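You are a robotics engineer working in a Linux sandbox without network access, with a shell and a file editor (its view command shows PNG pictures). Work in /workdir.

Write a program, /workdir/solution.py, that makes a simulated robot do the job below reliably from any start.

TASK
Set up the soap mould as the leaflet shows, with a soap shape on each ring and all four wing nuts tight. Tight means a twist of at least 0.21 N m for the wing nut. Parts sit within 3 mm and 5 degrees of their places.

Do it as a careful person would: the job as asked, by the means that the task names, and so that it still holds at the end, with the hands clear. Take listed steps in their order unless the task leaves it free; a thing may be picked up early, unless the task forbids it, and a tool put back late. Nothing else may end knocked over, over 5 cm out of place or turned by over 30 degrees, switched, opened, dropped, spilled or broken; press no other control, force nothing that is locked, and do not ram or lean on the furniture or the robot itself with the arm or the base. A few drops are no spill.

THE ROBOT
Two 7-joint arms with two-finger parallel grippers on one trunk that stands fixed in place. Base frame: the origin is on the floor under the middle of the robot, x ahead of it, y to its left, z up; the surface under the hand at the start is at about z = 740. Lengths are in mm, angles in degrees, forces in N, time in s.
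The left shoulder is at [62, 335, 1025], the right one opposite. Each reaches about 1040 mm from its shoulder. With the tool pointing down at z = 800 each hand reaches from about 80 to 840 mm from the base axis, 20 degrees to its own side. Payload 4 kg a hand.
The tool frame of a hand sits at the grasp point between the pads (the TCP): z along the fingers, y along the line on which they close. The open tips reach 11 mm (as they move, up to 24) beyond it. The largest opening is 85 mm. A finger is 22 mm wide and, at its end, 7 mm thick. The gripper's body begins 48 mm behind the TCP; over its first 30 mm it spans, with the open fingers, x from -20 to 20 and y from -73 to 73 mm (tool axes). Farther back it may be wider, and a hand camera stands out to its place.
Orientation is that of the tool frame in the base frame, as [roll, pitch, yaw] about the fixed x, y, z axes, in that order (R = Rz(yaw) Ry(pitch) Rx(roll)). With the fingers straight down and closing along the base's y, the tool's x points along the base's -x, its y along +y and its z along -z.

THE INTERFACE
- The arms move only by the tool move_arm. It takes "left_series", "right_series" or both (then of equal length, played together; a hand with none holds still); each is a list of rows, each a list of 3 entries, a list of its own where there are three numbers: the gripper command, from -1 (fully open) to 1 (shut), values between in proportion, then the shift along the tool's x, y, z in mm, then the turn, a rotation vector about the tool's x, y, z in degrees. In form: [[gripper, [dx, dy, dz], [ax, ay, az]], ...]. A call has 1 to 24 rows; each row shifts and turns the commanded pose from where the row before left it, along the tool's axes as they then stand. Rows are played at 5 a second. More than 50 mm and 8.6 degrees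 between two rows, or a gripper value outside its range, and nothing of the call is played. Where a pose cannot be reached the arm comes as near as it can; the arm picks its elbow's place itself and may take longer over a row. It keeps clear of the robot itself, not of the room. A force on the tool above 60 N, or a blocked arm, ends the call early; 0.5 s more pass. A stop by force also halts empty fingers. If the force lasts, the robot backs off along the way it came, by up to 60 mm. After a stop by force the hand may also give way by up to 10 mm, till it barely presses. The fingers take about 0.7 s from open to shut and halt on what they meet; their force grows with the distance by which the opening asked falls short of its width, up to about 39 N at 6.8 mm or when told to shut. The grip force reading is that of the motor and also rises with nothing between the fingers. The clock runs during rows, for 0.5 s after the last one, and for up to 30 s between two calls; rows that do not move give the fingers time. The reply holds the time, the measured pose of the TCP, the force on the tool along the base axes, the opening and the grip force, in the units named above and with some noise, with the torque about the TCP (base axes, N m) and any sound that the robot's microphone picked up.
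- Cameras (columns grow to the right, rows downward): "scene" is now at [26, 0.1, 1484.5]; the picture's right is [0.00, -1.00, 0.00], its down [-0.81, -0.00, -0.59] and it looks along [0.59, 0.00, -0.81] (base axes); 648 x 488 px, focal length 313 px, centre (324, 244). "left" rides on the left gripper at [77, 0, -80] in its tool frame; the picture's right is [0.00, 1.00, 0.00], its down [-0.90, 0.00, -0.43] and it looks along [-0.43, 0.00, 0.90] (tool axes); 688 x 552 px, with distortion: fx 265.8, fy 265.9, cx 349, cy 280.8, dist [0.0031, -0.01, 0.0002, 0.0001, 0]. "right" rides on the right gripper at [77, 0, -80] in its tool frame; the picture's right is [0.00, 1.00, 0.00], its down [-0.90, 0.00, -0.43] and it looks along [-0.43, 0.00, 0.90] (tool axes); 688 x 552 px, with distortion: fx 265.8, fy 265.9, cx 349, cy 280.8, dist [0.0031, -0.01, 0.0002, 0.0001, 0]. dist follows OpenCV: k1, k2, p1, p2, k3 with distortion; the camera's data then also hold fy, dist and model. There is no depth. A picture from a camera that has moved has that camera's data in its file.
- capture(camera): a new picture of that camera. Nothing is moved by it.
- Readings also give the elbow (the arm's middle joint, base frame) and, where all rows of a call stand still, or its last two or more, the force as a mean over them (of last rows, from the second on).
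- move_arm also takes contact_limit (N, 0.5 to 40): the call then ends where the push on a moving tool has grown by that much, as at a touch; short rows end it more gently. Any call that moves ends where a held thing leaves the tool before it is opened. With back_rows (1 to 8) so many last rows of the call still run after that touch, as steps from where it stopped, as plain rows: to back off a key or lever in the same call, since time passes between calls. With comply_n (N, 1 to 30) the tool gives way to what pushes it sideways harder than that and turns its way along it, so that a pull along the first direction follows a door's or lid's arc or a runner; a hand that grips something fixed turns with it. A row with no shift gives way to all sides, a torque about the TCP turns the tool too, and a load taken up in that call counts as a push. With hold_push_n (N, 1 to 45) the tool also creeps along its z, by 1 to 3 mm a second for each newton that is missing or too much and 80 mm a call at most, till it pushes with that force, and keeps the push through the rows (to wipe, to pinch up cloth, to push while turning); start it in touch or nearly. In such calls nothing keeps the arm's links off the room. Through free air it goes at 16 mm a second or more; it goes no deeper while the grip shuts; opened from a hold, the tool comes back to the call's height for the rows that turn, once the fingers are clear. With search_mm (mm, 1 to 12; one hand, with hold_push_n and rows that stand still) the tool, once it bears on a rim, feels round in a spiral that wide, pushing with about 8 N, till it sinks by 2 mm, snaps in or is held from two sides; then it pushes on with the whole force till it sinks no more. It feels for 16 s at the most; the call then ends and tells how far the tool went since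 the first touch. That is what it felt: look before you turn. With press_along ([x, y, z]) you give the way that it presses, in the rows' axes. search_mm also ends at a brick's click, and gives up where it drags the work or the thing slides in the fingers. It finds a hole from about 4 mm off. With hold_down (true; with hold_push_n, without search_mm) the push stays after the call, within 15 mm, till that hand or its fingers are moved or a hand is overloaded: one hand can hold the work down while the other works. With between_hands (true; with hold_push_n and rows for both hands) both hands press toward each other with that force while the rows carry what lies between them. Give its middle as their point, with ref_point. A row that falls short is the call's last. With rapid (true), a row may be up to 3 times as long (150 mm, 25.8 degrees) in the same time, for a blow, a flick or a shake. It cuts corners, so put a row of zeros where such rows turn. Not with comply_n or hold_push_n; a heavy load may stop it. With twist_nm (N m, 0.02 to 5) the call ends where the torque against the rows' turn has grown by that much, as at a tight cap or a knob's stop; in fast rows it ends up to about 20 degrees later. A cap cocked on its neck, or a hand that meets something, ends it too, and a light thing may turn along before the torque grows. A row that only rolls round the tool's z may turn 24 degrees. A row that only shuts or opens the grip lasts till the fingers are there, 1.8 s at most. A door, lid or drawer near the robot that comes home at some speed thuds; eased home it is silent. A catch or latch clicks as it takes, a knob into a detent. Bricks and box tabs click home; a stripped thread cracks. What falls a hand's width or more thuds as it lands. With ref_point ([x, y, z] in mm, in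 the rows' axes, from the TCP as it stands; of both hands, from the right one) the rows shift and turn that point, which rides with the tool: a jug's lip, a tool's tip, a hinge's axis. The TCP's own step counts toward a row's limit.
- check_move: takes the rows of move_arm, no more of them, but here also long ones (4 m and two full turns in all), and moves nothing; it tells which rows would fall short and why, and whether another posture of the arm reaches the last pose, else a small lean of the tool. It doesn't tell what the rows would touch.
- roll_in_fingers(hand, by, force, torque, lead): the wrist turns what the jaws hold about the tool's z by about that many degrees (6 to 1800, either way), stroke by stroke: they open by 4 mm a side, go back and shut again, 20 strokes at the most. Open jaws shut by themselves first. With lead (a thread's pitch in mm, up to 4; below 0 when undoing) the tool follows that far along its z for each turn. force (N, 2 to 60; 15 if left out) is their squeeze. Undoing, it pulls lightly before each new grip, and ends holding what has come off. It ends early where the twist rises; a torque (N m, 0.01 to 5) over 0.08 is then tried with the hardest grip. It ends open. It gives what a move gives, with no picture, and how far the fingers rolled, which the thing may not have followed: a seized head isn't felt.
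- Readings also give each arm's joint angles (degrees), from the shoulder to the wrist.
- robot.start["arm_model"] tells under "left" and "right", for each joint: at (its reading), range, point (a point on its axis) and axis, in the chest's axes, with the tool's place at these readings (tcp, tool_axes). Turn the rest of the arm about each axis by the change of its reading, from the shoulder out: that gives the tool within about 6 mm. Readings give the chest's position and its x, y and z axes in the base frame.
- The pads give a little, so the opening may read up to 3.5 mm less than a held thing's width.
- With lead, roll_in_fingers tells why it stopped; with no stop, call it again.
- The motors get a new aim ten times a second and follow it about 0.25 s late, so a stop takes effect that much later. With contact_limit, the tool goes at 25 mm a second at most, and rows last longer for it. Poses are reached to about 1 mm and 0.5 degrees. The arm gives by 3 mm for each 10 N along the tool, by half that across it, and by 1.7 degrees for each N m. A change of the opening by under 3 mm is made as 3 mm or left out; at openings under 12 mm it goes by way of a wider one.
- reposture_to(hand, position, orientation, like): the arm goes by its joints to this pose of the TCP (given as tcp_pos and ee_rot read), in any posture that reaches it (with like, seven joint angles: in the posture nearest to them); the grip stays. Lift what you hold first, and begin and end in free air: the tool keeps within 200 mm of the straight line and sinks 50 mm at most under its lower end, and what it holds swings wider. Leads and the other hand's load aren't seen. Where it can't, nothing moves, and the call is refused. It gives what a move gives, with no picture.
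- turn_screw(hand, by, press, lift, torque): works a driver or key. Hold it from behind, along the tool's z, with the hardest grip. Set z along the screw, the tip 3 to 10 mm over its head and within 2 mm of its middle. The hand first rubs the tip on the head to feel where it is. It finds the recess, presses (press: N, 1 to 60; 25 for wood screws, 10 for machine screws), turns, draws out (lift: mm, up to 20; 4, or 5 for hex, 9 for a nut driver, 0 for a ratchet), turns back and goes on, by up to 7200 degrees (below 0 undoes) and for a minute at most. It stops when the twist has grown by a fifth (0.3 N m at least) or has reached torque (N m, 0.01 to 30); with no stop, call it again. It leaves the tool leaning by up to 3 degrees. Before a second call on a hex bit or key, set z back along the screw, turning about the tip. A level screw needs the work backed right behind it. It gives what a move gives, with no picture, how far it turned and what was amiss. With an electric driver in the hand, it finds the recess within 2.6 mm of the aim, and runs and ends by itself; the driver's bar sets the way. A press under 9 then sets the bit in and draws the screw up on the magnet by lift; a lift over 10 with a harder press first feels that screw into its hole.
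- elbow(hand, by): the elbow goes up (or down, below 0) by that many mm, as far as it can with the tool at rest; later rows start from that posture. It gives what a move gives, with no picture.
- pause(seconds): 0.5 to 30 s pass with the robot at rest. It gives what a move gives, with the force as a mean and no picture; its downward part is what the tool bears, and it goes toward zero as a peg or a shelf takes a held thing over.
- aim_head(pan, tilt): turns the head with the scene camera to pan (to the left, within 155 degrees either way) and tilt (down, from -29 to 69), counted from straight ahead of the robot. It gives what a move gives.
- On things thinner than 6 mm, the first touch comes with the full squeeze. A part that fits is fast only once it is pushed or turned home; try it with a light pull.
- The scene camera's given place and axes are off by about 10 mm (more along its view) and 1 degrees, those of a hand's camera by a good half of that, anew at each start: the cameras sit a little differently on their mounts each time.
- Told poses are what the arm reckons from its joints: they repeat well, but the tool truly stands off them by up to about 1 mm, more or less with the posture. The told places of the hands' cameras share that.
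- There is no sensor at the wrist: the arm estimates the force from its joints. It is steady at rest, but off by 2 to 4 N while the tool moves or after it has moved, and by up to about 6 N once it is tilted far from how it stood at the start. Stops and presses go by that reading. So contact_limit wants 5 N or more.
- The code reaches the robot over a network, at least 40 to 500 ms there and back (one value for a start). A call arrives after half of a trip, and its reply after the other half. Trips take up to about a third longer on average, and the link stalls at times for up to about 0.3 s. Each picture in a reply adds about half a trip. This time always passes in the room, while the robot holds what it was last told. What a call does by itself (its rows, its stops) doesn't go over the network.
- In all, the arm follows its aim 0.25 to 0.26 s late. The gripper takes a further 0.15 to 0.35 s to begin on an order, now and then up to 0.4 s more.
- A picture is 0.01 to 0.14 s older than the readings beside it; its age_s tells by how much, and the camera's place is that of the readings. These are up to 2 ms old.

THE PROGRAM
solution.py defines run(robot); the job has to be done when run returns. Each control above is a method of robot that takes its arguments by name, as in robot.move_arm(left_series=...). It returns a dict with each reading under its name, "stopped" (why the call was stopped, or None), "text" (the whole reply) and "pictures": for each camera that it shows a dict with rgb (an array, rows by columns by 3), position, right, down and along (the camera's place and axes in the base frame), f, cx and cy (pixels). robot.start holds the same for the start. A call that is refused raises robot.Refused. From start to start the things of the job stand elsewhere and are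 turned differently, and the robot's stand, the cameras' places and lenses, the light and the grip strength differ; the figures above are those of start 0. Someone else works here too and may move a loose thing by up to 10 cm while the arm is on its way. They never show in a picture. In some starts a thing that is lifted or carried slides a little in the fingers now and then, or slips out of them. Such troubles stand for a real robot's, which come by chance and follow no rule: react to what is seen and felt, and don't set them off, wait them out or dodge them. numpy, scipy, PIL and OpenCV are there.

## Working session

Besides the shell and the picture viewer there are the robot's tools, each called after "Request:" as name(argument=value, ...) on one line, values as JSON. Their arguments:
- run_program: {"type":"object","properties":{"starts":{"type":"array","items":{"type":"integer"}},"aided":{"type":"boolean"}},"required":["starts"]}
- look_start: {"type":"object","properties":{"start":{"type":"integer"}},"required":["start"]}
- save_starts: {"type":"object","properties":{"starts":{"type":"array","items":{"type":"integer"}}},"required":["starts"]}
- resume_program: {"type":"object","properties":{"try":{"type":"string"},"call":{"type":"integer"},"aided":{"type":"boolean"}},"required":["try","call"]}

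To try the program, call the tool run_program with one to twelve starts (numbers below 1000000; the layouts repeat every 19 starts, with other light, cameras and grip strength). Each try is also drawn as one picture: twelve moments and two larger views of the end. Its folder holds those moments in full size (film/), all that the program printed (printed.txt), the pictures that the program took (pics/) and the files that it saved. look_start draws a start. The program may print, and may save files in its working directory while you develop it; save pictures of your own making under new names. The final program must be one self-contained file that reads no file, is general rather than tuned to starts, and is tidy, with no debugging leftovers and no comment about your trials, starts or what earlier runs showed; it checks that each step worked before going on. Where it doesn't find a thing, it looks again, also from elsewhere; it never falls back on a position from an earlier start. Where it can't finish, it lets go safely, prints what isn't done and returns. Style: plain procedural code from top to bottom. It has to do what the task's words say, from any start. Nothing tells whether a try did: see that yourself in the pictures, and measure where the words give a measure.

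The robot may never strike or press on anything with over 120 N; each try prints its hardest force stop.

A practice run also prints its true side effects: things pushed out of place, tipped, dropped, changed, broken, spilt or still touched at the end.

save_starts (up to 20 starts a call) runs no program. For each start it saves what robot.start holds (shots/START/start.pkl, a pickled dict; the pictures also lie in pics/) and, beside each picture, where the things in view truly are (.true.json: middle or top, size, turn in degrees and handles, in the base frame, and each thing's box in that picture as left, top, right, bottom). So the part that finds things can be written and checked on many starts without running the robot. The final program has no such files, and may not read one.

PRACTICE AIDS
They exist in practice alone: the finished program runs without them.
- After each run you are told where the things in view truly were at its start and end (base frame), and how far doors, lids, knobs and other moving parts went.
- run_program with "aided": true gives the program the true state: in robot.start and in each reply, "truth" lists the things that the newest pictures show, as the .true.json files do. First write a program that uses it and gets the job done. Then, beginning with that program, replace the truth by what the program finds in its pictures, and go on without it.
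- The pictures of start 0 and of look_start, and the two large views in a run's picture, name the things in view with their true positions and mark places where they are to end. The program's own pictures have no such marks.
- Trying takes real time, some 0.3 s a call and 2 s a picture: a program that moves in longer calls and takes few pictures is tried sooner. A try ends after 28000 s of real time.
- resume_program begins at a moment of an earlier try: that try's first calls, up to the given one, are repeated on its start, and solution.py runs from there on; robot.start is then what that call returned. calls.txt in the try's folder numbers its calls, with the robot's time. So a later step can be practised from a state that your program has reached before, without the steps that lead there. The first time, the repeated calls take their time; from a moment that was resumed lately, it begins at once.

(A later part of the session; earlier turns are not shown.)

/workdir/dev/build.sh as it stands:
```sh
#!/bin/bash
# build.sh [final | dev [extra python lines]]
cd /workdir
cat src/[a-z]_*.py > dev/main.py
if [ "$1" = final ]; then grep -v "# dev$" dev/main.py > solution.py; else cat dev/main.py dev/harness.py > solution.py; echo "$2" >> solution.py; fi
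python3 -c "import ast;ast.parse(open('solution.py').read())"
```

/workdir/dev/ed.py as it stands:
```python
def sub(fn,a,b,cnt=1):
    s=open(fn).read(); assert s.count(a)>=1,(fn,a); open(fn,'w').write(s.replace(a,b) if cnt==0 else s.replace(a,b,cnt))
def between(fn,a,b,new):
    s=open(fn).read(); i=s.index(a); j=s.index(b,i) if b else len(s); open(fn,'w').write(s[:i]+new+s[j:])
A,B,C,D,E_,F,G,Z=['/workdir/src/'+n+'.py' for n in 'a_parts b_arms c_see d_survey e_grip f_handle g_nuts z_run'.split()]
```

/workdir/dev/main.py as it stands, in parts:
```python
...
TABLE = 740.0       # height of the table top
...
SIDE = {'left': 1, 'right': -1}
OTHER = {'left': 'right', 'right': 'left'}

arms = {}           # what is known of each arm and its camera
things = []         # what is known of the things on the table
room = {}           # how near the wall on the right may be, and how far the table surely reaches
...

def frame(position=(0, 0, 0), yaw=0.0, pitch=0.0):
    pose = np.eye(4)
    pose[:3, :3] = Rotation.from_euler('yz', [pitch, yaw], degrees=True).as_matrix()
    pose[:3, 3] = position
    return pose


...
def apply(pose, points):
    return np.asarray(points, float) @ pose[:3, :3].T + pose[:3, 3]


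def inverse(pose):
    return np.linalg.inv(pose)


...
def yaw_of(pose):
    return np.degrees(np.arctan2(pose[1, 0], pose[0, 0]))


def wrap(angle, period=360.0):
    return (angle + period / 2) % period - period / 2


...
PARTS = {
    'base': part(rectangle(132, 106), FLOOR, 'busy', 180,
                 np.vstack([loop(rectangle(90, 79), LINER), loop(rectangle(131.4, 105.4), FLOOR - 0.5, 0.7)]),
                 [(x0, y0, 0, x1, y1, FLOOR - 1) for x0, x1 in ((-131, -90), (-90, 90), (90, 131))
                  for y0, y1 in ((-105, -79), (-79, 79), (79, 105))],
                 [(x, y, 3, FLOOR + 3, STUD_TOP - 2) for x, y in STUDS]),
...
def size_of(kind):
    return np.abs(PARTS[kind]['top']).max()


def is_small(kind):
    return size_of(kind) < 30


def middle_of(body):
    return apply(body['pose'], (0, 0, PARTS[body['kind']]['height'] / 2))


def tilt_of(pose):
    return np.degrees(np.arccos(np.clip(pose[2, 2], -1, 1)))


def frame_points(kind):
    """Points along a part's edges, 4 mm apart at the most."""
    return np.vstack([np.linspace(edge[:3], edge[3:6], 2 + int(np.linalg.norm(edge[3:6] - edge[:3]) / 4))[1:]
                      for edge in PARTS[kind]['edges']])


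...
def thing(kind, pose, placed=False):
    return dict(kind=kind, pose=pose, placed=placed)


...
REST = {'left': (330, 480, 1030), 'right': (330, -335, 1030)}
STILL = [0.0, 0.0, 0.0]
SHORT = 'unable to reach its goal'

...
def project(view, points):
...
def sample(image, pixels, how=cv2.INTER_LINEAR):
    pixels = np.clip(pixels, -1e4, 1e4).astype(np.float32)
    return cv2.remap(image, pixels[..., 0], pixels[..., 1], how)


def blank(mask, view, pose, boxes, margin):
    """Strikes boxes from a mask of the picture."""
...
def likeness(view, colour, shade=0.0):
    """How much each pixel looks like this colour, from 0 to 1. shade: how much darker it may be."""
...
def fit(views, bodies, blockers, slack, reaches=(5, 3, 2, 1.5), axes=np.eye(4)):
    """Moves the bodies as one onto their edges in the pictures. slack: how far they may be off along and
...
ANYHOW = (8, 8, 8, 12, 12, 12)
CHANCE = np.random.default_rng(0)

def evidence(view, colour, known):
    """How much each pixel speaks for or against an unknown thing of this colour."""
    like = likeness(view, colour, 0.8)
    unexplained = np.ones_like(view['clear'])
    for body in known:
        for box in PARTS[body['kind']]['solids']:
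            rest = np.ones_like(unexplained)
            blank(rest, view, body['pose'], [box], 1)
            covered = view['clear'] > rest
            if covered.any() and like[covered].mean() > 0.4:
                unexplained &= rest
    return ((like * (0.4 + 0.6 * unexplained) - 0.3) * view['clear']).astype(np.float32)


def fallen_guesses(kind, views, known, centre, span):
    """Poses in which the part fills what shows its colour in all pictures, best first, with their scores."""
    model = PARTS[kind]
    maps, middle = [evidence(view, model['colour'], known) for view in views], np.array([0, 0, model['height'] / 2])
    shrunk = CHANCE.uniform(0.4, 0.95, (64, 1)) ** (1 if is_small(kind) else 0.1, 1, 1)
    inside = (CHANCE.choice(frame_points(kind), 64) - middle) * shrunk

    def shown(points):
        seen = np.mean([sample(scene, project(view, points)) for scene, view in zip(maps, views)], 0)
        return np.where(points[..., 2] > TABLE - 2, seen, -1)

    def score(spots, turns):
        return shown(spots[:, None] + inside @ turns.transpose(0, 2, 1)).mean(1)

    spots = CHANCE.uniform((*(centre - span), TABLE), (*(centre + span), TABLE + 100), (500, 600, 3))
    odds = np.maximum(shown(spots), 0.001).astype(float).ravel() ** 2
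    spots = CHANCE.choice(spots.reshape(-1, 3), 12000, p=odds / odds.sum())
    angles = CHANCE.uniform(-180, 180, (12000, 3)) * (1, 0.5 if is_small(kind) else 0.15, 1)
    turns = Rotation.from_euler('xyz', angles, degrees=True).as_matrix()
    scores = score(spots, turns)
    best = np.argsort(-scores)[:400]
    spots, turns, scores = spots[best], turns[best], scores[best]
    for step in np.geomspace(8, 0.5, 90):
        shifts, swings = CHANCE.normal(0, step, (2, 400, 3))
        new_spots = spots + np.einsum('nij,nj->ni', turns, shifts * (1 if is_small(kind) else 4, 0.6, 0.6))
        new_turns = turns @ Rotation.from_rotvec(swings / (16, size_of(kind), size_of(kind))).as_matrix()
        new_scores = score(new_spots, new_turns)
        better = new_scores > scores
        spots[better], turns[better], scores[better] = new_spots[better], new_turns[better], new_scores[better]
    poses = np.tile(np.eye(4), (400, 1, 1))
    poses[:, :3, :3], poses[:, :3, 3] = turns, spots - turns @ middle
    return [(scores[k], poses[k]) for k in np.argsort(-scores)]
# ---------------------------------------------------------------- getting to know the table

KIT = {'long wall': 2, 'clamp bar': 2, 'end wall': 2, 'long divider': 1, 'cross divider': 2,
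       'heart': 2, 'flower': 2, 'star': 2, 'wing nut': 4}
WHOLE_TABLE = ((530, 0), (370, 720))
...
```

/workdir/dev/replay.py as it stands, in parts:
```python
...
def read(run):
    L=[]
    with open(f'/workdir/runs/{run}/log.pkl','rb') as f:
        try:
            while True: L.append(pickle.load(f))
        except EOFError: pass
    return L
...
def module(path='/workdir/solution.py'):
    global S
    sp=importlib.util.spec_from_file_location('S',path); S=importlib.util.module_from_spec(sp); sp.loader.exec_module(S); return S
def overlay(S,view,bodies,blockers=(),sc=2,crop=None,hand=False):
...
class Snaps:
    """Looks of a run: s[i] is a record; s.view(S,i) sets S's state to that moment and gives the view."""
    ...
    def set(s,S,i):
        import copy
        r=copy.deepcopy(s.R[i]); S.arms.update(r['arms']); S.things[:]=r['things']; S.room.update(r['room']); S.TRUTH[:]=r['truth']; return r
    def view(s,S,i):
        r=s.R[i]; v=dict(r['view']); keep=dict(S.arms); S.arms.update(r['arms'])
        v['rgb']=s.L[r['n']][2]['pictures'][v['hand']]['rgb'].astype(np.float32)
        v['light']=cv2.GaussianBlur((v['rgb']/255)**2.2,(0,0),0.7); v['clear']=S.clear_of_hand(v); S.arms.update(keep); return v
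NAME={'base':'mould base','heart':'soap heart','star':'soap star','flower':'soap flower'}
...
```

View /tmp/a.png

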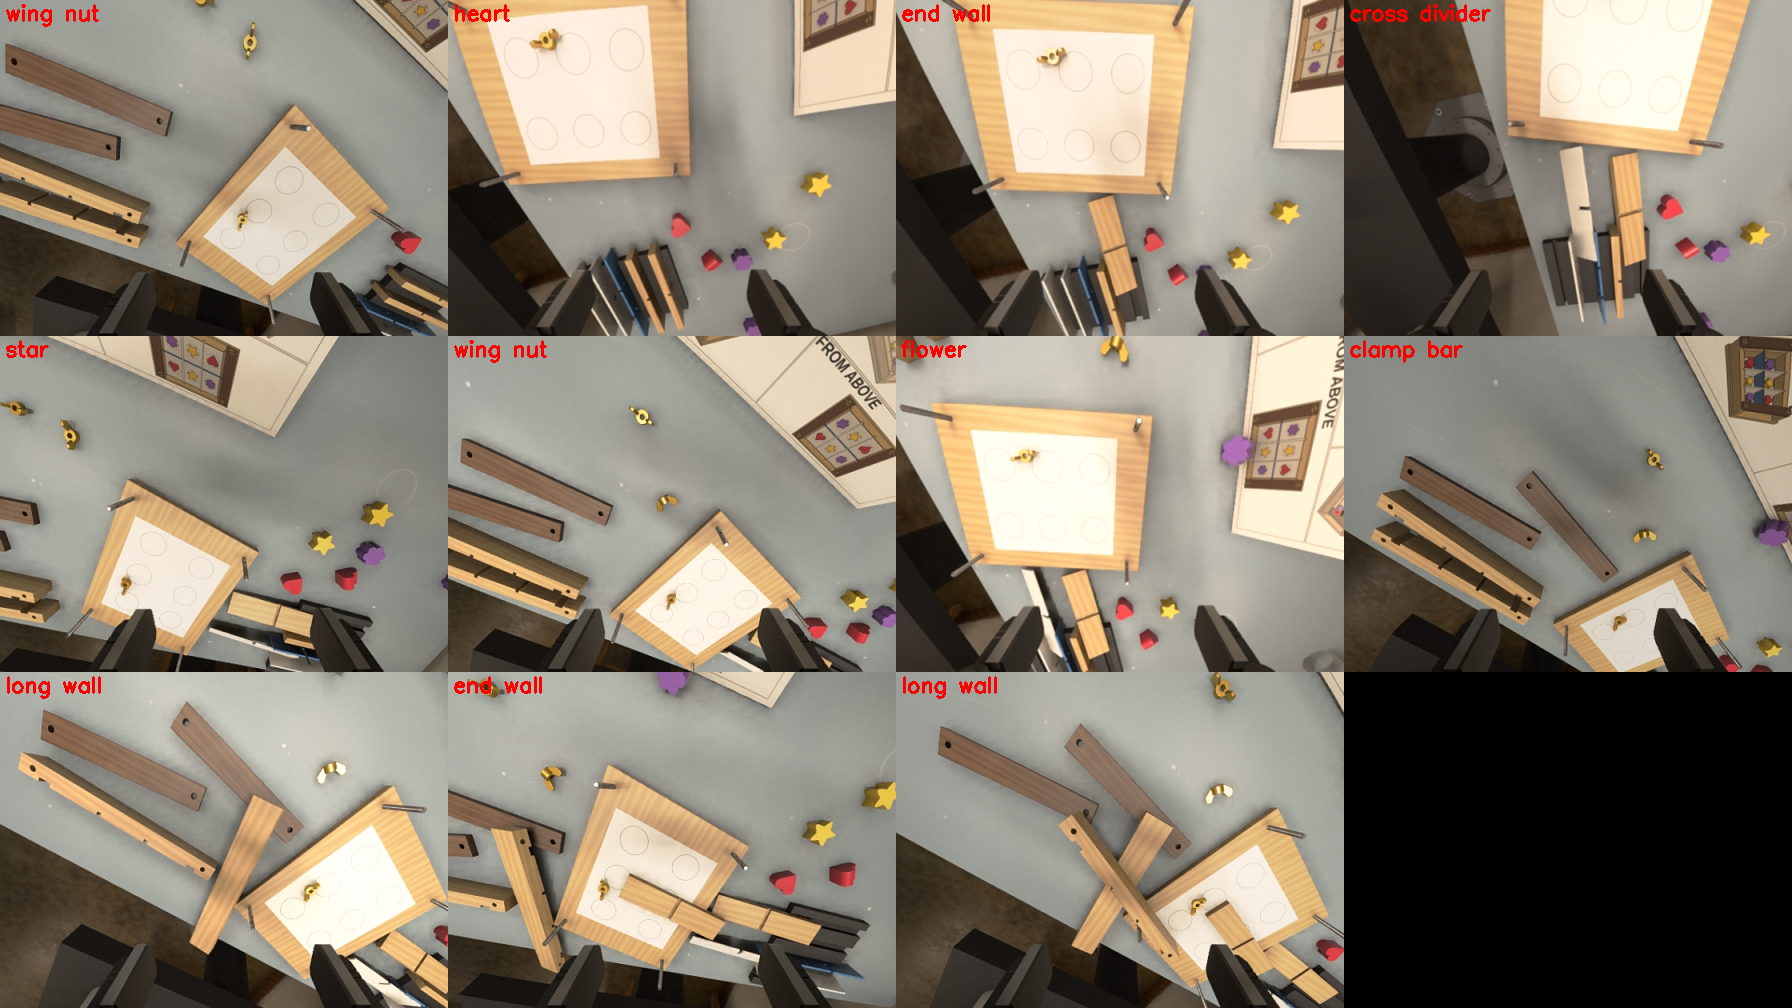

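```bash
cd /workdir; cat > /tmp/e4.py <<'E'
exec(open('/workdir/dev/ed.py').read())
between(C,'def fallen_guesses(',None,'''def fallen_guesses(kind, views, known, centre, span):
    """Poses in which the part fills what shows its colour in all pictures, best first, with their scores."""
    model = PARTS[kind]
    maps, middle = [evidence(view, model['colour'], known) for view in views], np.array([0, 0, model['height'] / 2])
    rim = CHANCE.choice(frame_points(kind), 96) - middle
    inside = rim[:64] * CHANCE.uniform(0.4, 0.95, (64, 1)) ** (1 if is_small(kind) else 0.1, 1, 1)
    outside = rim[64:] + 3 * np.sign(rim[64:])
    probes, weights = np.vstack([inside, outside]), np.repeat((1 / 64, -OUTW / 32), (64, 32))

    def shown(points):
        return np.mean([sample(scene, project(view, points)) for scene, view in zip(maps, views)], 0)

    def score(spots, turns):
        points = spots[:, None] + probes @ turns.transpose(0, 2, 1)
        return shown(points) @ weights - (points[:, :64, 2] < TABLE - 2).mean(1)

    spots = CHANCE.uniform((*(centre - span), TABLE), (*(centre + span), TABLE + 100), (500, 600, 3))
    odds = np.maximum(shown(spots), 0.001).astype(float).ravel() ** 2
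    spots = CHANCE.choice(spots.reshape(-1, 3), 24000, p=odds / odds.sum())
    angles = CHANCE.uniform(-180, 180, (24000, 3)) * (1, 0.5 if is_small(kind) else 0.15, 1)
    turns = Rotation.from_euler('xyz', angles, degrees=True).as_matrix()
    scores = score(spots, turns)
    best = np.argsort(-scores)[:400]
    spots, turns, scores = spots[best], turns[best], scores[best]
    for step in np.geomspace(8, 0.5, 150):
        shifts, swings = CHANCE.normal(0, step, (2, 400, 3))
        new_spots = spots + np.einsum('nij,nj->ni', turns, shifts * (1 if is_small(kind) else 4, 0.6, 0.6))
        new_turns = turns @ Rotation.from_rotvec(swings / (16, size_of(kind), size_of(kind))).as_matrix()
        new_scores = score(new_spots, new_turns)
        better = new_scores > scores
        spots[better], turns[better], scores[better] = new_spots[better], new_turns[better], new_scores[better]
    poses = np.tile(np.eye(4), (400, 1, 1))
    poses[:, :3, :3], poses[:, :3, 3] = turns, spots - turns @ middle
    return [(scores[k], poses[k]) for k in np.argsort(-scores)]
OUTW = 0.4  # dev
''')
E
python3 /tmp/e4.py; dev/build.sh dev "VERBOSE=True"; cat > dev/fb.py <<'E'
import sys,time,re; sys.path.insert(0,'/workdir/dev')
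from replay import *
def cases(S,runs=('027_start35',),real=True):
    out=[]
    if real:
        for run,after,kind,c in (('026_start32',69,'long wall',(518,-158)),('024_start14',143,'end wall',(420,-50))):
            out.append((run,after,kind,c))
    for run in runs:
        for l in open(f'/workdir/runs/{run}/debug.txt'):
            m=re.match(r'DROP ([a-z ]+) (\d+) (.*)',l)
            if m: out.append((run,int(m[2]),m[1],eval(m[3])))
    sn={}
    for run,after,kind,c in out:
        if run not in sn: sn.clear(); sn[run]=Snaps(run)
        s=sn[run]; idx=[i for i,r in enumerate(s.R) if r['n']>after][:4]
        s.set(S,idx[-1]); vs=[s.view(S,i) for i in idx]
        tr=[t for i in idx for t in s.L[s.R[i]['n']][2]['truth'] if t['name']==NAME.get(kind,kind)]
        yield run,kind,np.array(c,float),vs,tr
def err(S,kind,pose,tr):
    m=S.middle_of(S.thing(kind,pose))
    if not tr: return 'at %s tilt %d'%(m.round(),S.tilt_of(pose))
    t=min(tr,key=lambda t:np.linalg.norm(m-t['centre']))
    return 'err %s yaw %.0f tilt %d/%d'%((m-t['centre']).round(),S.wrap(S.yaw_of(pose)-t['yaw'],180),S.tilt_of(pose),t['tilt'])
E
cat > /tmp/x8.py <<'E'
import sys; sys.path.insert(0,'/workdir/dev')
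from fb import *
S=module()
for run,kind,c,vs,tr in cases(S):
    print(kind)
    for w in (0,0.4,0.8):
        S.OUTW=w; t0=time.time()
        G=S.fallen_guesses(kind,vs,S.things,c,np.array([220,220]))
        print('   ',w,round(time.time()-t0,1),' | '.join('%.2f %s'%(G[k][0],err(S,kind,G[k][1],tr)) for k in (0,5,20)))
E
OMP_NUM_THREADS=1 python3 /tmp/x8.py
```

```text
long wall
    0 2.1 0.40 err [-82. -34. -12.] yaw 1 tilt 170/0 | 0.40 err [-82. -31. -19.] yaw -0 tilt 165/0 | 0.39 err [-35. -15.  -1.] yaw -1 tilt 14/0
    0.4 1.8 0.43 err [24. 15. -7.] yaw 0 tilt 10/0 | 0.42 err [19.  6. 10.] yaw -1 tilt 168/0 | 0.41 err [-20.  -3.  -2.] yaw -1 tilt 8/0
    0.8 1.8 0.45 err [-18.  -4.   1.] yaw -0 tilt 12/0 | 0.44 err [-33. -15.  -1.] yaw 1 tilt 36/0 | 0.42 err [-36. -14.  -4.] yaw -0 tilt 151/0
end wall
    0 2.1 0.66 err [ 0. -1.  3.] yaw 3 tilt 41/75 | 0.66 err [ -4. -10.  -0.] yaw 5 tilt 21/75 | 0.65 err [-1. -1.  1.] yaw 5 tilt 48/75
    0.4 1.8 0.63 err [1. 2. 5.] yaw -1 tilt 117/75 | 0.62 err [-0.  3.  2.] yaw 2 tilt 73/75 | 0.61 err [-6.  1. -1.] yaw 6 tilt 121/75
    0.8 1.8 0.61 err [ 8.  6. 25.] yaw -6 tilt 105/75 | 0.60 err [0. 1. 3.] yaw -1 tilt 61/75 | 0.59 err [ 5.  7. 26.] yaw -3 tilt 101/75
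wing nut
    0 1.7 0.68 at [499. 159. 765.] tilt 122 | 0.68 at [499. 159. 764.] tilt 119 | 0.68 at [498. 159. 766.] tilt 130
    0.4 1.6 0.68 at [498. 159. 763.] tilt 109 | 0.68 at [500. 158. 763.] tilt 109 | 0.68 at [499. 158. 763.] tilt 106
    0.8 1.6 0.70 at [500. 159. 764.] tilt 10 | 0.69 at [500. 159. 764.] tilt 10 | 0.68 at [502. 159. 763.] tilt 1
heart
    0 1.9 0.68 err [ 2. -4.  3.] yaw -44 tilt 81/90 | 0.67 err [ 2. -4.  3.] yaw -46 tilt 81/90 | 0.67 err [ 1. -4.  6.] yaw -36 tilt 82/90
    0.4 1.7 0.74 err [ 1. -4.  5.] yaw -16 tilt 81/90 | 0.74 err [ 1. -4.  5.] yaw -17 tilt 81/90 | 0.74 err [ 0. -3.  6.] yaw -17 tilt 80/90
    0.8 1.9 0.84 err [ 1. -5.  1.] yaw -24 tilt 99/90 | 0.84 err [ 1. -5.  1.] yaw -15 tilt 95/90 | 0.84 err [ 2. -5. -0.] yaw -21 tilt 99/90
end wall
    0 2.0 0.66 err [ 3. -4. -1.] yaw 4 tilt 177/70 | 0.66 err [-0. -4. -1.] yaw 7 tilt 167/70 | 0.66 err [-2. -4. -2.] yaw 2 tilt 170/70
    0.4 1.9 0.60 err [ 1. -2. -2.] yaw 1 tilt 100/70 | 0.60 err [ 0. -4. -4.] yaw -1 tilt 102/70 | 0.59 err [ 0. -2. -5.] yaw 2 tilt 93/70
    0.8 1.9 0.62 err [ 2. -1. -0.] yaw 2 tilt 106/70 | 0.61 err [ 1. -1. -1.] yaw 3 tilt 105/70 | 0.61 err [ 0. -3. -6.] yaw 1 tilt 87/70
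cross divider
    0 2.0 0.41 err [ 3.  2. -6.] yaw -2 tilt 13/131 | 0.39 err [0. 6. 3.] yaw 2 tilt 172/131 | 0.38 err [-4. -1. -0.] yaw -10 tilt 25/131
    0.4 1.7 0.37 err [0. 6. 3.] yaw -1 tilt 129/131 | 0.36 err [ 0. -1.  4.] yaw 0 tilt 125/131 | 0.35 err [0. 8. 0.] yaw 1 tilt 47/131
    0.8 1.7 0.42 err [-0.  0.  1.] yaw -1 tilt 56/131 | 0.40 err [-2. -1.  3.] yaw -0 tilt 68/131 | 0.39 err [-4.  4. 13.] yaw -3 tilt 69/131
star
    0 1.9 0.54 err [ 1.  1. -0.] yaw -0 tilt 174/0 | 0.54 err [1. 1. 0.] yaw 4 tilt 170/0 | 0.53 err [ 1.  0. -0.] yaw 67 tilt 168/0
    0.4 1.7 0.59 err [ 1.  0. -0.] yaw -77 tilt 89/0 | 0.59 err [1. 1. 0.] yaw -81 tilt 89/0 | 0.59 err [1. 3. 2.] yaw -19 tilt 71/0
    0.8 1.7 0.67 err [ 1.  0. -0.] yaw -76 tilt 89/0 | 0.67 err [1. 0. 0.] yaw -81 tilt 90/0 | 0.67 err [ 1. -0.  2.] yaw 84 tilt 92/0
wing nut
    0 1.9 0.68 at [497. 158. 766.] tilt 120 | 0.68 at [497. 158. 766.] tilt 121 | 0.68 at [496. 160. 765.] tilt 124
    0.4 1.8 0.67 at [499. 159. 763.] tilt 12 | 0.67 at [500. 159. 764.] tilt 12 | 0.66 at [498. 159. 763.] tilt 11
    0.8 1.7 0.65 at [501. 159. 764.] tilt 109 | 0.65 at [502. 159. 763.] tilt 111 | 0.63 at [498. 158. 766.] tilt 49
flower
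    0 2.0 0.36 err [-4.  0. -1.] yaw 42 tilt 73/134 | 0.36 err [-3.  2. -3.] yaw -13 tilt 55/134 | 0.36 err [-3.  0. -3.] yaw -38 tilt 115/134
    0.4 1.9 0.39 err [-3. -0. -4.] yaw 12 tilt 73/134 | 0.39 err [-3. -0. -5.] yaw 15 tilt 75/134 | 0.38 err [-3.  0. -1.] yaw 18 tilt 82/134
    0.8 1.8 0.43 err [-4. -1. -2.] yaw 0 tilt 81/134 | 0.43 err [-2. -0. -5.] yaw 0 tilt 82/134 | 0.42 err [-4. -2.  1.] yaw -4 tilt 74/134
clamp bar
    0 2.0 0.68 err [-0.  0.  3.] yaw -0 tilt 150/0 | 0.68 err [ 1. -1. -1.] yaw -1 tilt 177/0 | 0.67 err [-1. -0.  3.] yaw -0 tilt 6/0
    0.4 1.9 0.67 err [-2. -0.  7.] yaw -1 tilt 11/0 | 0.66 err [ 1. -0.  7.] yaw -1 tilt 7/0 | 0.66 err [1. 4. 3.] yaw 1 tilt 11/0
    0.8 2.0 0.71 err [-2. -2.  8.] yaw -0 tilt 7/0 | 0.69 err [ 1. -0. 10.] yaw 0 tilt 4/0 | 0.68 err [-2.  1.  6.] yaw 1 tilt 16/0
long wall
    0 2.2 0.64 err [ 0.  3. -7.] yaw 1 tilt 113/70 | 0.64 err [ 1. -0. -1.] yaw 1 tilt 148/70 | 0.64 err [ 2. -2. -1.] yaw -3 tilt 18/70
    0.4 2.0 0.56 err [ 4. -2.  1.] yaw -1 tilt 100/70 | 0.56 err [ 3. -2.  1.] yaw -0 tilt 100/70 | 0.55 err [2. 0. 7.] yaw -1 tilt 71/70
    0.8 2.0 0.46 err [1. 0. 1.] yaw 0 tilt 69/70 | 0.45 err [-2. -0. -3.] yaw 1 tilt 104/70 | 0.44 err [-1.  1.  1.] yaw -1 tilt 111/70
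end wall
    0 2.0 0.69 err [-52. 207.  -0.] yaw -59 tilt 24/90 | 0.69 err [-51. 204.   3.] yaw -62 tilt 26/90 | 0.69 err [-69. 213.  -6.] yaw -70 tilt 133/90
    0.4 1.9 0.63 err [ -7. 220.   5.] yaw -63 tilt 113/90 | 0.61 err [ -6. 218.   8.] yaw -63 tilt 72/90 | 0.60 err [-44. 215.  -5.] yaw -65 tilt 102/90
    0.8 1.9 0.66 err [ -3. 220.   6.] yaw -62 tilt 119/90 | 0.65 err [-43. 213.   2.] yaw -64 tilt 117/90 | 0.63 err [ 2. -1.  8.] yaw 5 tilt 93/90
long wall
    0 2.1 0.61 err [ 0. -0.  3.] yaw -4 tilt 171/90 | 0.61 err [4. 3. 7.] yaw -1 tilt 18/90 | 0.60 err [-7.  1.  2.] yaw -6 tilt 175/90
    0.4 1.9 0.50 err [-0.  2.  3.] yaw -1 tilt 95/90 | 0.50 err [-1. -2.  5.] yaw -0 tilt 71/90 | 0.48 err [-2.  7. 13.] yaw -2 tilt 157/90
    0.8 2.0 0.40 err [ 8.  4. 13.] yaw -2 tilt 87/90 | 0.39 err [5. 2. 7.] yaw -4 tilt 80/90 | 0.37 err [0. 7. 0.] yaw -2 tilt 64/3
```

```bash
cd /workdir; cat > /tmp/e5.py <<'E'
exec(open('/workdir/dev/ed.py').read())
sub(C,"OUTW = 0.4  # dev\n",'''OUTW = 0.6  # dev


def half_turns(body):
    """The poses in which a box like the part would fill the same room."""
    middle = frame((0, 0, PARTS[body['kind']]['height'] / 2))
    return [body['pose'] @ middle @ np.diag([*signs, 1.0]) @ inverse(middle)
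            for signs in ((1, 1, 1), (-1, -1, 1), (1, -1, -1), (-1, 1, -1))]


def sunk_into(body, known):
    """The share of the part that would lie within the table or known things."""
    points = apply(body['pose'], frame_points(body['kind']))
    within = points[:, 2] < TABLE - 3
    for other in known:
        local, solids = apply(inverse(other['pose']), points)[:, None], PARTS[other['kind']]['solids']
        within |= ((local > solids[:, :3] - 1) & (local < solids[:, 3:] + (1, 1, -3))).all(2).any(1)
    return within.mean()


def find_fallen(kind, views, known, centre, span):
    """The part that fits best in this stretch of the table, however it lies, and how well it fits."""
    guesses = fallen_guesses(kind, views, known, centre, span)
    known = [body for body in known if body['kind'] != 'rack']

    def ranked(poses, reaches):
        bodies = [thing(kind, pose) for pose in poses]
        supports = [fit(views, [body], known, ANYHOW, reaches) * (1 - sunk_into(body, known)) for body in bodies]
        return sorted(zip(supports, bodies), key=lambda result: -result[0])

    best = ranked([pose for score, pose in guesses[:200] if score > guesses[0][0] / 2], (5, 3, 1.5))
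    DEBUG[:] = best  # dev
    slides = (0,) if is_small(kind) else range(-24, 25, 8)
    best = ranked([pose @ frame((slide, 0, 0)) for _, body in best[:4] for pose in half_turns(body) for slide in slides],
                  (4, 3, 2, 1.5))
    DEBUG.append(best)  # dev
    return best[0]
DEBUG = []  # dev
''')
E
python3 /tmp/e5.py; dev/build.sh dev "VERBOSE=True"; cat > /tmp/x9.py <<'E'
import sys; sys.path.insert(0,'/workdir/dev')
from fb import *
S=module(); found=[]; ims=[]; last=None
for run,kind,c,vs,tr in cases(S):
    if run!=last: found=[]
    last=run
    t0=time.time()
    s,b=S.find_fallen(kind,vs,S.things+found,c,np.array([220,220]))
    print(kind,round(time.time()-t0),'%.2f %s'%(s,err(S,kind,b['pose'],tr)),'| first',' | '.join('%.2f %s'%(S.DEBUG[k][0],err(S,kind,S.DEBUG[k][1]['pose'],tr)) for k in (0,3)),flush=True)
    row=[]
    for v in vs[:2]:
        px=S.project(v,S.middle_of(b)[None])[0]; h=35 if S.is_small(kind) else 110; sc=6 if S.is_small(kind) else 2
        im=overlay(S,v,[b],S.things+found,sc=sc); im=cv2.getRectSubPix(im,(2*h*sc,2*h*sc),(float(px[0]*sc),float(px[1]*sc)))
        row.append(cv2.resize(im,(300,300),interpolation=cv2.INTER_AREA))
    ims.append(np.hstack(row)); found.append(b)
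while len(ims)%3: ims.append(0*ims[0])
cv2.imwrite('/tmp/a.png',np.vstack([np.hstack(ims[k:k+3]) for k in range(0,len(ims),3)]))
E
OMP_NUM_THREADS=1 python3 /tmp/x9.py
```

```text
long wall 31 0.89 err [ 1. -2.  0.] yaw -0 tilt 9/0 | first 0.52 err [39. 15.  0.] yaw 0 tilt 172/0 | 0.45 err [22.  7.  1.] yaw 0 tilt 167/0
end wall 23 0.83 err [1. 2. 3.] yaw -0 tilt 77/75 | first 0.83 err [1. 2. 2.] yaw -0 tilt 76/75 | 0.82 err [1. 2. 2.] yaw -0 tilt 76/75
wing nut 10 0.83 at [499. 159. 762.] tilt 0 | first 0.84 at [499. 159. 762.] tilt 2 | 0.82 at [499. 159. 762.] tilt 0
heart 8 0.85 err [-1. -1. -0.] yaw 0 tilt 89/90 | first 0.85 err [-1. -1. -0.] yaw 0 tilt 89/90 | 0.84 err [-1. -1. -0.] yaw 0 tilt 89/90
end wall 27 0.85 err [-0. -1.  0.] yaw -0 tilt 70/70 | first 0.87 err [-0. -1. -0.] yaw -0 tilt 71/70 | 0.87 err [-0. -1. -0.] yaw -0 tilt 71/70
cross divider 21 0.77 err [ 0. -1.  0.] yaw 0 tilt 128/131 | first 0.77 err [ 0. -1.  0.] yaw 0 tilt 128/131 | 0.77 err [ 0. -1.  1.] yaw 0 tilt 129/131
star 8 0.55 err [1. 2. 2.] yaw -4 tilt 88/0 | first 0.57 err [0. 2. 2.] yaw -7 tilt 87/0 | 0.53 err [-0.  3.  1.] yaw 60 tilt 86/0
wing nut 10 0.74 at [637. 242. 747.] tilt 90 | first 0.75 at [637. 242. 747.] tilt 90 | 0.75 at [637. 242. 747.] tilt 90
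flower 8 0.55 err [-1. -1. -0.] yaw 39 tilt 116/134 | first 0.55 err [-1. -1.  1.] yaw 34 tilt 120/134 | 0.51 err [-0.  1. -3.] yaw -2 tilt 110/134
clamp bar 27 0.95 err [-0.  0. -0.] yaw -0 tilt 0/0 | first 0.98 err [-0.  0. -0.] yaw -0 tilt 179/0 | 0.95 err [-0.  0. -0.] yaw -0 tilt 0/0
long wall 31 0.94 err [ 0. -0. -1.] yaw -0 tilt 110/70 | first 0.94 err [ 0. -0. -1.] yaw -0 tilt 110/70 | 0.76 err [ 5.  1. -0.] yaw -0 tilt 70/70
end wall 25 0.89 err [-1.  0. -1.] yaw -0 tilt 90/90 | first 0.88 err [-0.  0. -1.] yaw -0 tilt 90/90 | 0.88 err [-1.  0. -0.] yaw -0 tilt 90/90
long wall 18 0.58 err [-117.  205.    3.] yaw 85 tilt 175/90 | first 0.58 err [-117.  214.    3.] yaw 85 tilt 175/90 | 0.40 err [-5. -9. -5.] yaw -1 tilt 131/3
```

View /tmp/a.png

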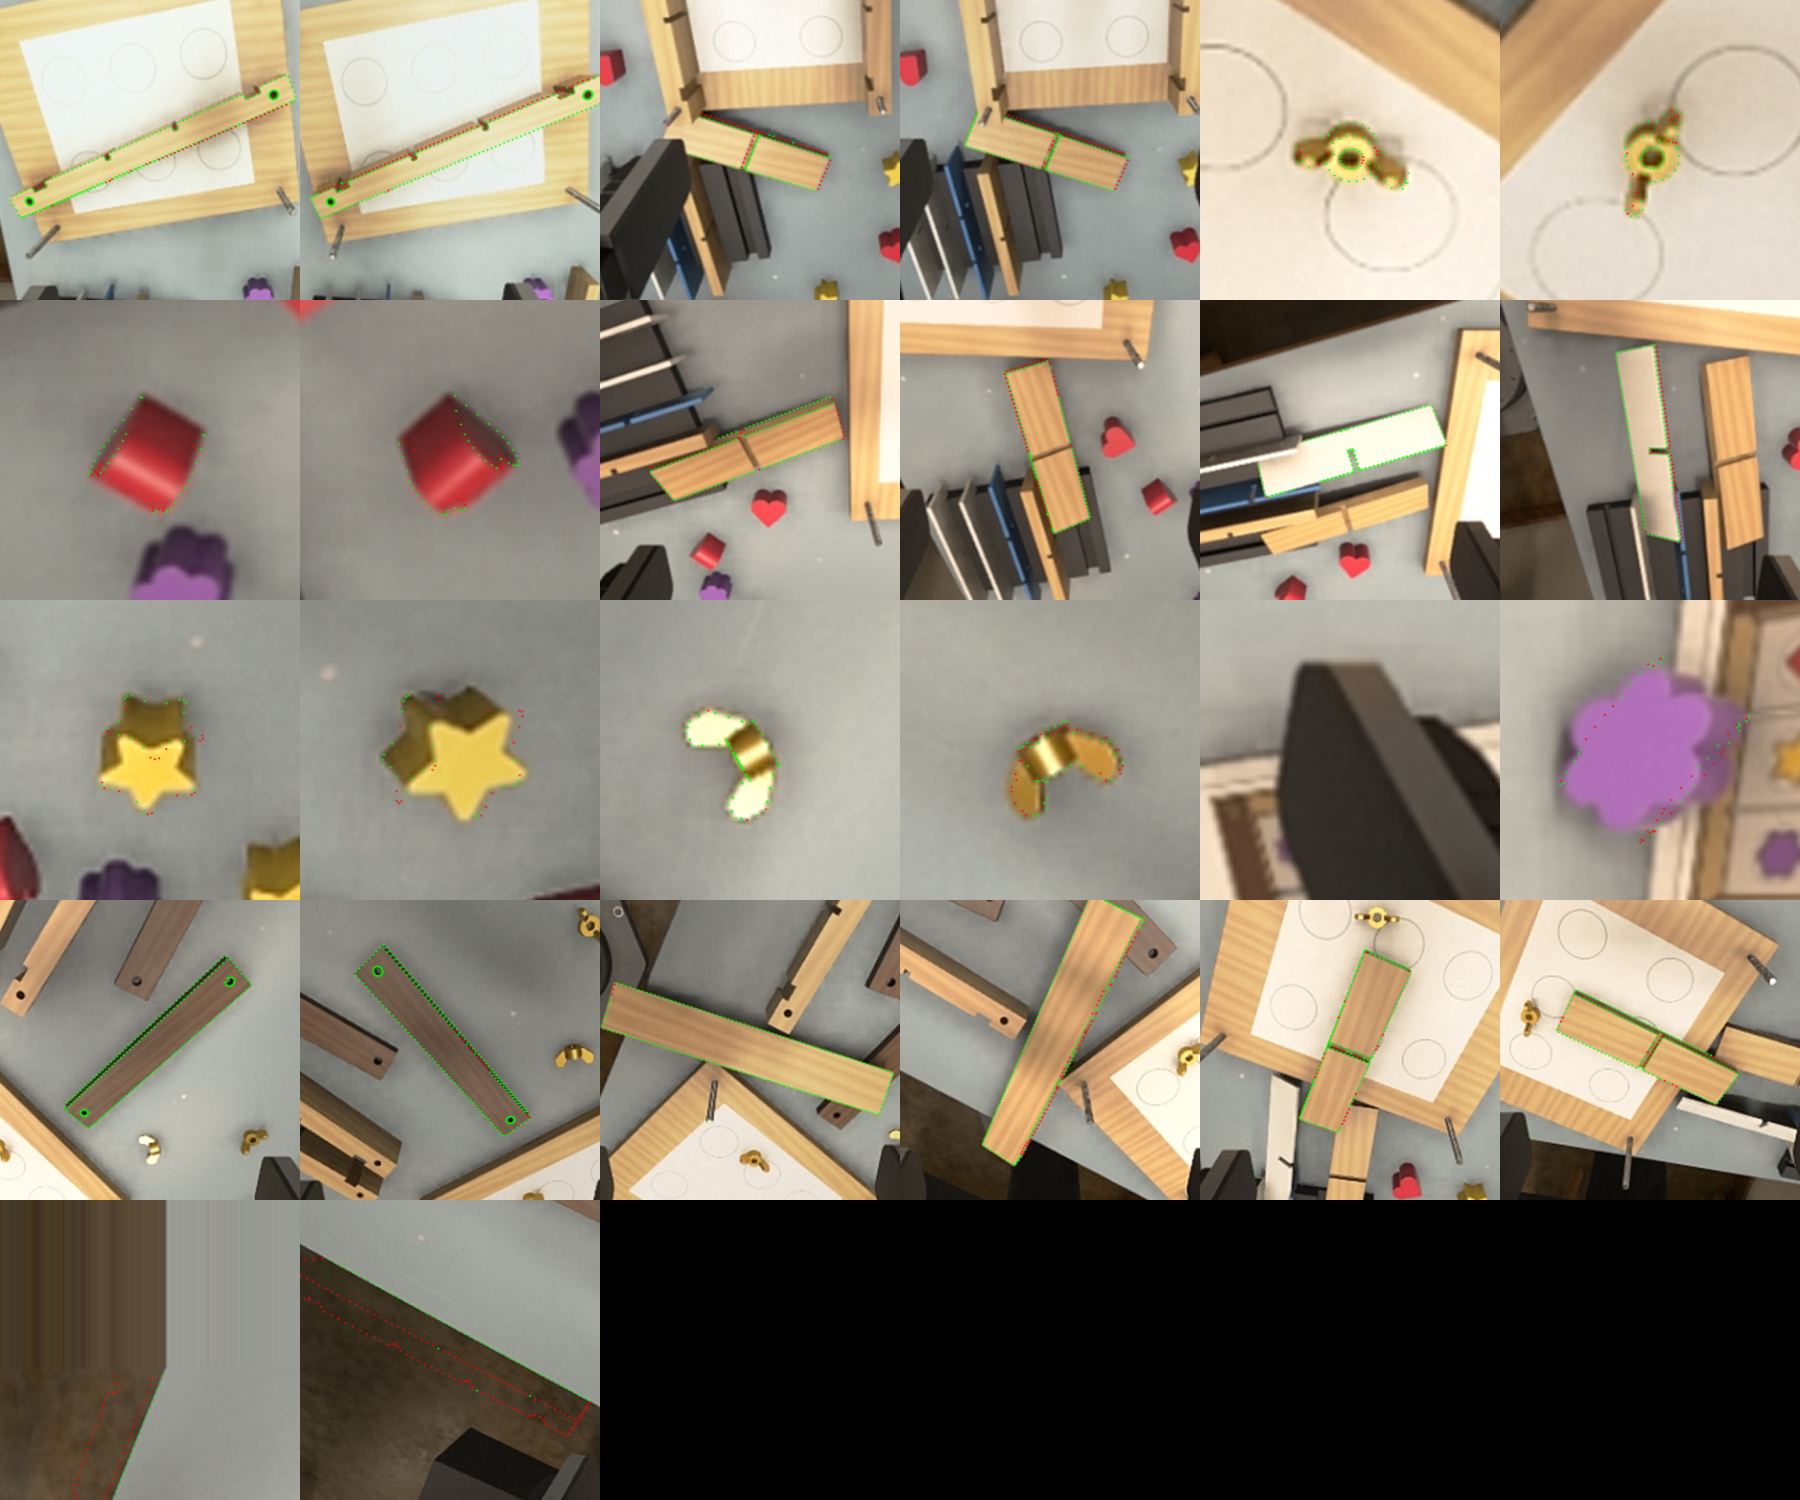

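```bash
cd /workdir; cat > /tmp/e6.py <<'E'
exec(open('/workdir/dev/ed.py').read())
between(C,'def evidence(',None,'''def evidence(view, colour, known):
    """How much each pixel speaks for or against an unknown thing of this colour."""
    like, unexplained = likeness(view, colour, 0.5), np.ones_like(view['clear'])
    for body in known:
        for box in PARTS[body['kind']]['solids']:
            rest = np.ones_like(unexplained)
            blank(rest, view, body['pose'], [box], 1)
            covered = view['clear'] > rest
            if covered.any() and like[covered].mean() > 0.4:
                unexplained &= rest
    return ((like * (0.4 + 0.6 * unexplained) - 0.3) * view['clear']).astype(np.float32)


def shown(views, points):
    """The evidence at these points, taken over all pictures; none under the table."""
    seen = np.mean([sample(view['evidence'], project(view, points)) for view in views], 0)
    return np.where(points[..., 2] > TABLE - 4, seen, -0.5)


def probes(kind):
    """Points inside a part and points just outside it, counted from its middle."""
    rim = CHANCE.choice(frame_points(kind), 96) - (0, 0, PARTS[kind]['height'] / 2)
    shrunk = CHANCE.uniform(0.4, 0.95, (64, 1)) ** (1 if is_small(kind) else 0.1, 1, 1)
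    return rim[:64] * shrunk, rim[64:] + 3 * np.sign(rim[64:])


def blobs(kind, views, centre, span):
    """Poses of a part's middle in which it fills what shows its colour; distinct ones, the best first."""
    inside, outside = probes(kind)

    def score(spots, turns):
        within, around = (spots[:, None] + points @ turns.transpose(0, 2, 1) for points in (inside, outside))
        return shown(views, within).mean(1) - 0.5 * np.maximum(shown(views, around), -0.3).mean(1)

    spots = CHANCE.uniform((*np.subtract(centre, span), TABLE), (*np.add(centre, span), TABLE + 100), (600, 600, 3))
    odds = np.maximum(shown(views, spots), 0.001).astype(float).ravel() ** 2
    spots = CHANCE.choice(spots.reshape(-1, 3), 24000, p=odds / odds.sum())
    turns = Rotation.from_euler('xyz', CHANCE.uniform(-1, 1, (24000, 3)) * (180, 30, 180), degrees=True).as_matrix()
    scores = score(spots, turns)
    best = np.argsort(-scores)[:600]
    spots, turns, scores = spots[best], turns[best], scores[best]
    for step in np.geomspace(8, 0.5, 120):
        shifts, swings = CHANCE.normal(0, step, (2, 600, 3))
        new_spots = spots + np.einsum('nij,nj->ni', turns, shifts * (1 if is_small(kind) else 4, 0.6, 0.6))
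        new_turns = turns @ Rotation.from_rotvec(swings / (16, size_of(kind), size_of(kind))).as_matrix()
        new_scores = score(new_spots, new_turns)
        better = new_scores > scores
        spots[better], turns[better], scores[better] = new_spots[better], new_turns[better], new_scores[better]
    poses = []
    for index in np.argsort(-scores):
        if scores[index] > scores.max() / 2 and all(np.linalg.norm(spots[index] - pose[:3, 3]) > 15 for pose in poses):
            poses.append(rigid(spots[index], turns[index]))
    return poses


def sunk_into(body, known):
    """The share of the part that would lie within the table or known things."""
    points = apply(body['pose'], frame_points(body['kind']))
    within = points[:, 2] < TABLE - 3
    for other in known:
        local, solids = apply(inverse(other['pose']), points)[:, None], PARTS[other['kind']]['solids']
        within |= ((local > solids[:, :3] - 1) & (local < solids[:, 3:] + (1, 1, -3))).all(2).any(1)
    return within.mean()


def find_fallen(kind, views, known, centre, span):
    """The part that fits best in this stretch of the table, however it lies, and how well it fits."""
    known = [body for body in known if body['kind'] != 'rack']
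    views = [dict(view, evidence=evidence(view, PARTS[kind]['colour'], known)) for view in views]
    middle, inside = frame((0, 0, PARTS[kind]['height'] / 2)), probes(kind)[0]

    def ranked(poses, reaches):
        results = []
        for pose in poses:
            body = thing(kind, pose @ inverse(middle))
            support = fit(views, [body], known, ANYHOW, reaches)
            coloured = np.clip(shown(views, apply(body['pose'] @ middle, inside)[None]).mean() / 0.5 + 0.6, 0, 1)
            results.append((support * coloured * (1 - sunk_into(body, known)), body))
        return sorted(results, key=lambda result: -result[0])

    if is_small(kind):
        count, turns, slides = 2, Rotation.random(200, CHANCE), (0,)
    else:
        count, turns, slides = 6, Rotation.from_euler('x', np.arange(0, 180, 18)[:, None], degrees=True), (-16, 0, 16)
    results = ranked([pose @ rigid(STILL, turn) for pose in blobs(kind, views, centre, span)[:count]
                      for turn in turns.as_matrix()], (6, 3, 1.5))
    DEBUG[:] = results  # dev
    for _ in range(2):
        results = ranked([body['pose'] @ middle @ rigid((slide, 0, 0), np.diag(signs)) for _, body in results[:2]
                          for signs in ((1, 1, 1), (-1, -1, 1), (1, -1, -1), (-1, 1, -1)) for slide in slides],
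                         (6, 4, 2, 1.5))
    return results[0] if results else (0.0, None)
DEBUG = []  # dev
''')
sub(A,'''def frame(position=(0, 0, 0), yaw=0.0, pitch=0.0):
    pose = np.eye(4)
    pose[:3, :3] = Rotation.from_euler('yz', [pitch, yaw], degrees=True).as_matrix()
    pose[:3, 3] = position
    return pose
''','''def rigid(position, axes):
    pose = np.eye(4)
    pose[:3, :3], pose[:3, 3] = axes, position
    return pose


def frame(position=STILL, yaw=0.0, pitch=0.0, roll=0.0):
    return rigid(position, Rotation.from_euler('xyz', [roll, pitch, yaw], degrees=True).as_matrix())
''')
sub(B,"STILL = [0.0, 0.0, 0.0]\n","")
sub(A,"OTHER = {'left': 'right', 'right': 'left'}\n","OTHER = {'left': 'right', 'right': 'left'}\nSTILL = [0.0, 0.0, 0.0]\n")
E
python3 /tmp/e6.py; dev/build.sh dev "VERBOSE=True"; OMP_NUM_THREADS=1 python3 /tmp/x9.py; python3 -c "import scipy,numpy;print(scipy.__version__,numpy.__version__)"
```

```text
long wall 12 0.79 err [-5. -1. -0.] yaw 0 tilt 179/0 | first 0.68 err [-37. -14.  -0.] yaw -0 tilt 179/0 | 0.41 err [-41.  -9.   2.] yaw 0 tilt 73/0
end wall 9 0.83 err [1. 2. 3.] yaw -0 tilt 76/75 | first 0.83 err [1. 2. 3.] yaw -0 tilt 77/75 | 0.81 err [0. 1. 0.] yaw -0 tilt 70/75
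wing nut 9 0.82 at [499. 159. 762.] tilt 0 | first 0.80 at [499. 159. 762.] tilt 3 | 0.54 at [498. 158. 763.] tilt 19
heart 14 0.85 err [-1. -1. -0.] yaw 0 tilt 89/90 | first 0.84 err [-1. -1. -0.] yaw 0 tilt 89/90 | 0.79 err [-1. -1. -0.] yaw 1 tilt 89/90
end wall 9 0.85 err [-0. -1.  0.] yaw -0 tilt 70/70 | first 0.84 err [-1. -1. -0.] yaw -0 tilt 112/70 | 0.78 err [ 0. -1.  0.] yaw -0 tilt 71/70
cross divider 8 0.77 err [ 0. -1.  0.] yaw 0 tilt 128/131 | first 0.77 err [-0. -1.  1.] yaw 0 tilt 130/131 | 0.63 err [ 2. -1. -2.] yaw 0 tilt 119/131
star 14 0.94 err [ 0.  1. -1.] yaw -36 tilt 0/0 | first 0.94 err [ 0.  1. -1.] yaw -36 tilt 0/0 | 0.91 err [ 0.  0. -1.] yaw 72 tilt 2/0
wing nut 9 0.75 at [637. 242. 747.] tilt 89 | first 0.77 at [637. 243. 747.] tilt 91 | 0.62 at [637. 243. 747.] tilt 75
flower 12 0.89 err [-1. -1.  0.] yaw 1 tilt 44/134 | first 0.89 err [-1. -1.  0.] yaw 0 tilt 44/134 | 0.60 err [-1. -0. -1.] yaw 68 tilt 133/134
clamp bar 10 0.95 err [-0.  0. -0.] yaw -0 tilt 0/0 | first 0.94 err [-0. -0. -0.] yaw -0 tilt 179/0 | 0.83 err [-1. -0.  2.] yaw -0 tilt 167/0
long wall 11 0.55 err [ 1. -7. 13.] yaw -0 tilt 163/70 | first 0.54 err [ 1. -7. 13.] yaw -1 tilt 163/70 | 0.37 err [ 0. -5. 15.] yaw 0 tilt 25/70
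end wall 10 0.88 err [-0.  0. -1.] yaw -0 tilt 90/90 | first 0.84 err [-0.  0. -1.] yaw -0 tilt 88/90 | 0.62 err [-0.  0. -1.] yaw -0 tilt 98/90
long wall 12 0.47 err [-0. 11. 13.] yaw 0 tilt 163/90 | first 0.31 err [-10.   9.  15.] yaw -0 tilt 163/90 | 0.29 err [-9.  6. 13.] yaw -2 tilt 28/90
1.16.1 2.3.5
```

```bash
cd /workdir; cat > /tmp/e7.py <<'E'
exec(open('/workdir/dev/ed.py').read())
between(C,"    turns = Rotation.from_euler('xyz', CHANCE","def sunk_into",'''    angles = CHANCE.uniform(-1, 1, (24000, 3)) * (180, 90 if is_small(kind) else 30, 180)
    turns = Rotation.from_euler('xyz', angles, degrees=True).as_matrix()
    scores = score(spots, turns)
    best = np.argsort(-scores)[:600]
    spots, turns, scores = spots[best], turns[best], scores[best]
    strides = (0.6, 0.6, 0.6, 0, 0, 0) if is_small(kind) else (4, 0.6, 0.6, 0, 0.01, 0.01)
    for step in np.geomspace(8, 0.5, 120):
        change = CHANCE.normal(0, step, (600, 6)) * strides
        new_spots = spots + np.einsum('nij,nj->ni', turns, change[:, :3])
        new_turns = turns @ Rotation.from_rotvec(change[:, 3:]).as_matrix()
        new_scores = score(new_spots, new_turns)
        better = new_scores > scores
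        spots[better], turns[better], scores[better] = new_spots[better], new_turns[better], new_scores[better]
    kept = []
    for index in np.argsort(-scores):
        near = np.linalg.norm(spots[kept] - spots[index], axis=1) < 25
        parallel = np.abs(np.einsum('nij,ij->nj', turns[kept], turns[index])).min(1) > 0.985
        if scores[index] > scores.max() / 2 and not (near & parallel).any():
            kept.append(index)
    return [rigid(spots[index], turns[index]) for index in kept]


''')
between(C,"    if is_small(kind):\n        count, turns","    DEBUG[:]",'''    count, slides = (400, (0,)) if is_small(kind) else (80, (-16, 0, 16))
    results = ranked(blobs(kind, views, centre, span)[:count], (6, 4, 3, 1.5))
''')
E
python3 /tmp/e7.py; dev/build.sh dev "VERBOSE=True"; OMP_NUM_THREADS=1 python3 /tmp/x9.py
```

```text
long wall 17 0.95 err [-0.  1.  0.] yaw 0 tilt 0/0 | first 0.92 err [-0.  1. -0.] yaw 0 tilt 179/0 | 0.70 err [-34. -13.  -0.] yaw -0 tilt 179/0
end wall 13 0.83 err [1. 2. 3.] yaw -0 tilt 76/75 | first 0.83 err [1. 2. 3.] yaw -0 tilt 77/75 | 0.80 err [1. 1. 1.] yaw -0 tilt 70/75
wing nut 20 0.82 at [499. 159. 762.] tilt 0 | first 0.81 at [498. 159. 762.] tilt 5 | 0.60 at [499. 160. 763.] tilt 26
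heart 16 0.85 err [-1. -1. -0.] yaw 0 tilt 89/90 | first 0.85 err [-1. -1. -0.] yaw 0 tilt 89/90 | 0.81 err [-1. -1. -0.] yaw -1 tilt 89/90
end wall 12 0.85 err [-0. -1.  0.] yaw -0 tilt 70/70 | first 0.86 err [-0. -1.  0.] yaw -0 tilt 70/70 | 0.83 err [-0. -1.  0.] yaw -0 tilt 70/70
cross divider 11 0.77 err [ 0. -1.  0.] yaw 0 tilt 128/131 | first 0.76 err [ 1. -1. -0.] yaw 0 tilt 126/131 | 0.59 err [ 1. -1.  0.] yaw 0 tilt 53/131
star 17 0.93 err [ 0.  1. -1.] yaw 36 tilt 1/0 | first 0.93 err [ 0.  1. -1.] yaw 36 tilt 1/0 | 0.87 err [-0.  0. -1.] yaw 36 tilt 177/0
wing nut 19 0.73 at [637. 242. 747.] tilt 90 | first 0.76 at [636. 243. 747.] tilt 91 | 0.75 at [637. 242. 747.] tilt 89
flower 14 0.88 err [-1. -1.  0.] yaw 0 tilt 44/134 | first 0.89 err [-1. -1.  0.] yaw 1 tilt 44/134 | 0.78 err [-1. -1.  0.] yaw 68 tilt 136/134
clamp bar 12 0.95 err [-0.  0. -0.] yaw -0 tilt 0/0 | first 0.94 err [-0. -0. -0.] yaw -0 tilt 179/0 | 0.87 err [-0. -0. -1.] yaw -0 tilt 175/0
long wall 16 0.94 err [ 0. -0. -1.] yaw -0 tilt 110/70 | first 0.88 err [ 0.  0. -1.] yaw -0 tilt 69/70 | 0.63 err [-31.  -5.  -2.] yaw -0 tilt 70/70
end wall 14 0.88 err [-0.  0. -1.] yaw -0 tilt 90/90 | first 0.89 err [-0.  0. -0.] yaw -0 tilt 90/90 | 0.77 err [-0. -0. -1.] yaw -0 tilt 94/90
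long wall 17 0.66 err [ 4. -2.  0.] yaw -0 tilt 16/3 | first 0.57 err [ 4. -2.  0.] yaw -0 tilt 16/3 | 0.36 err [ 8. 21.  7.] yaw 2 tilt 168/3
```

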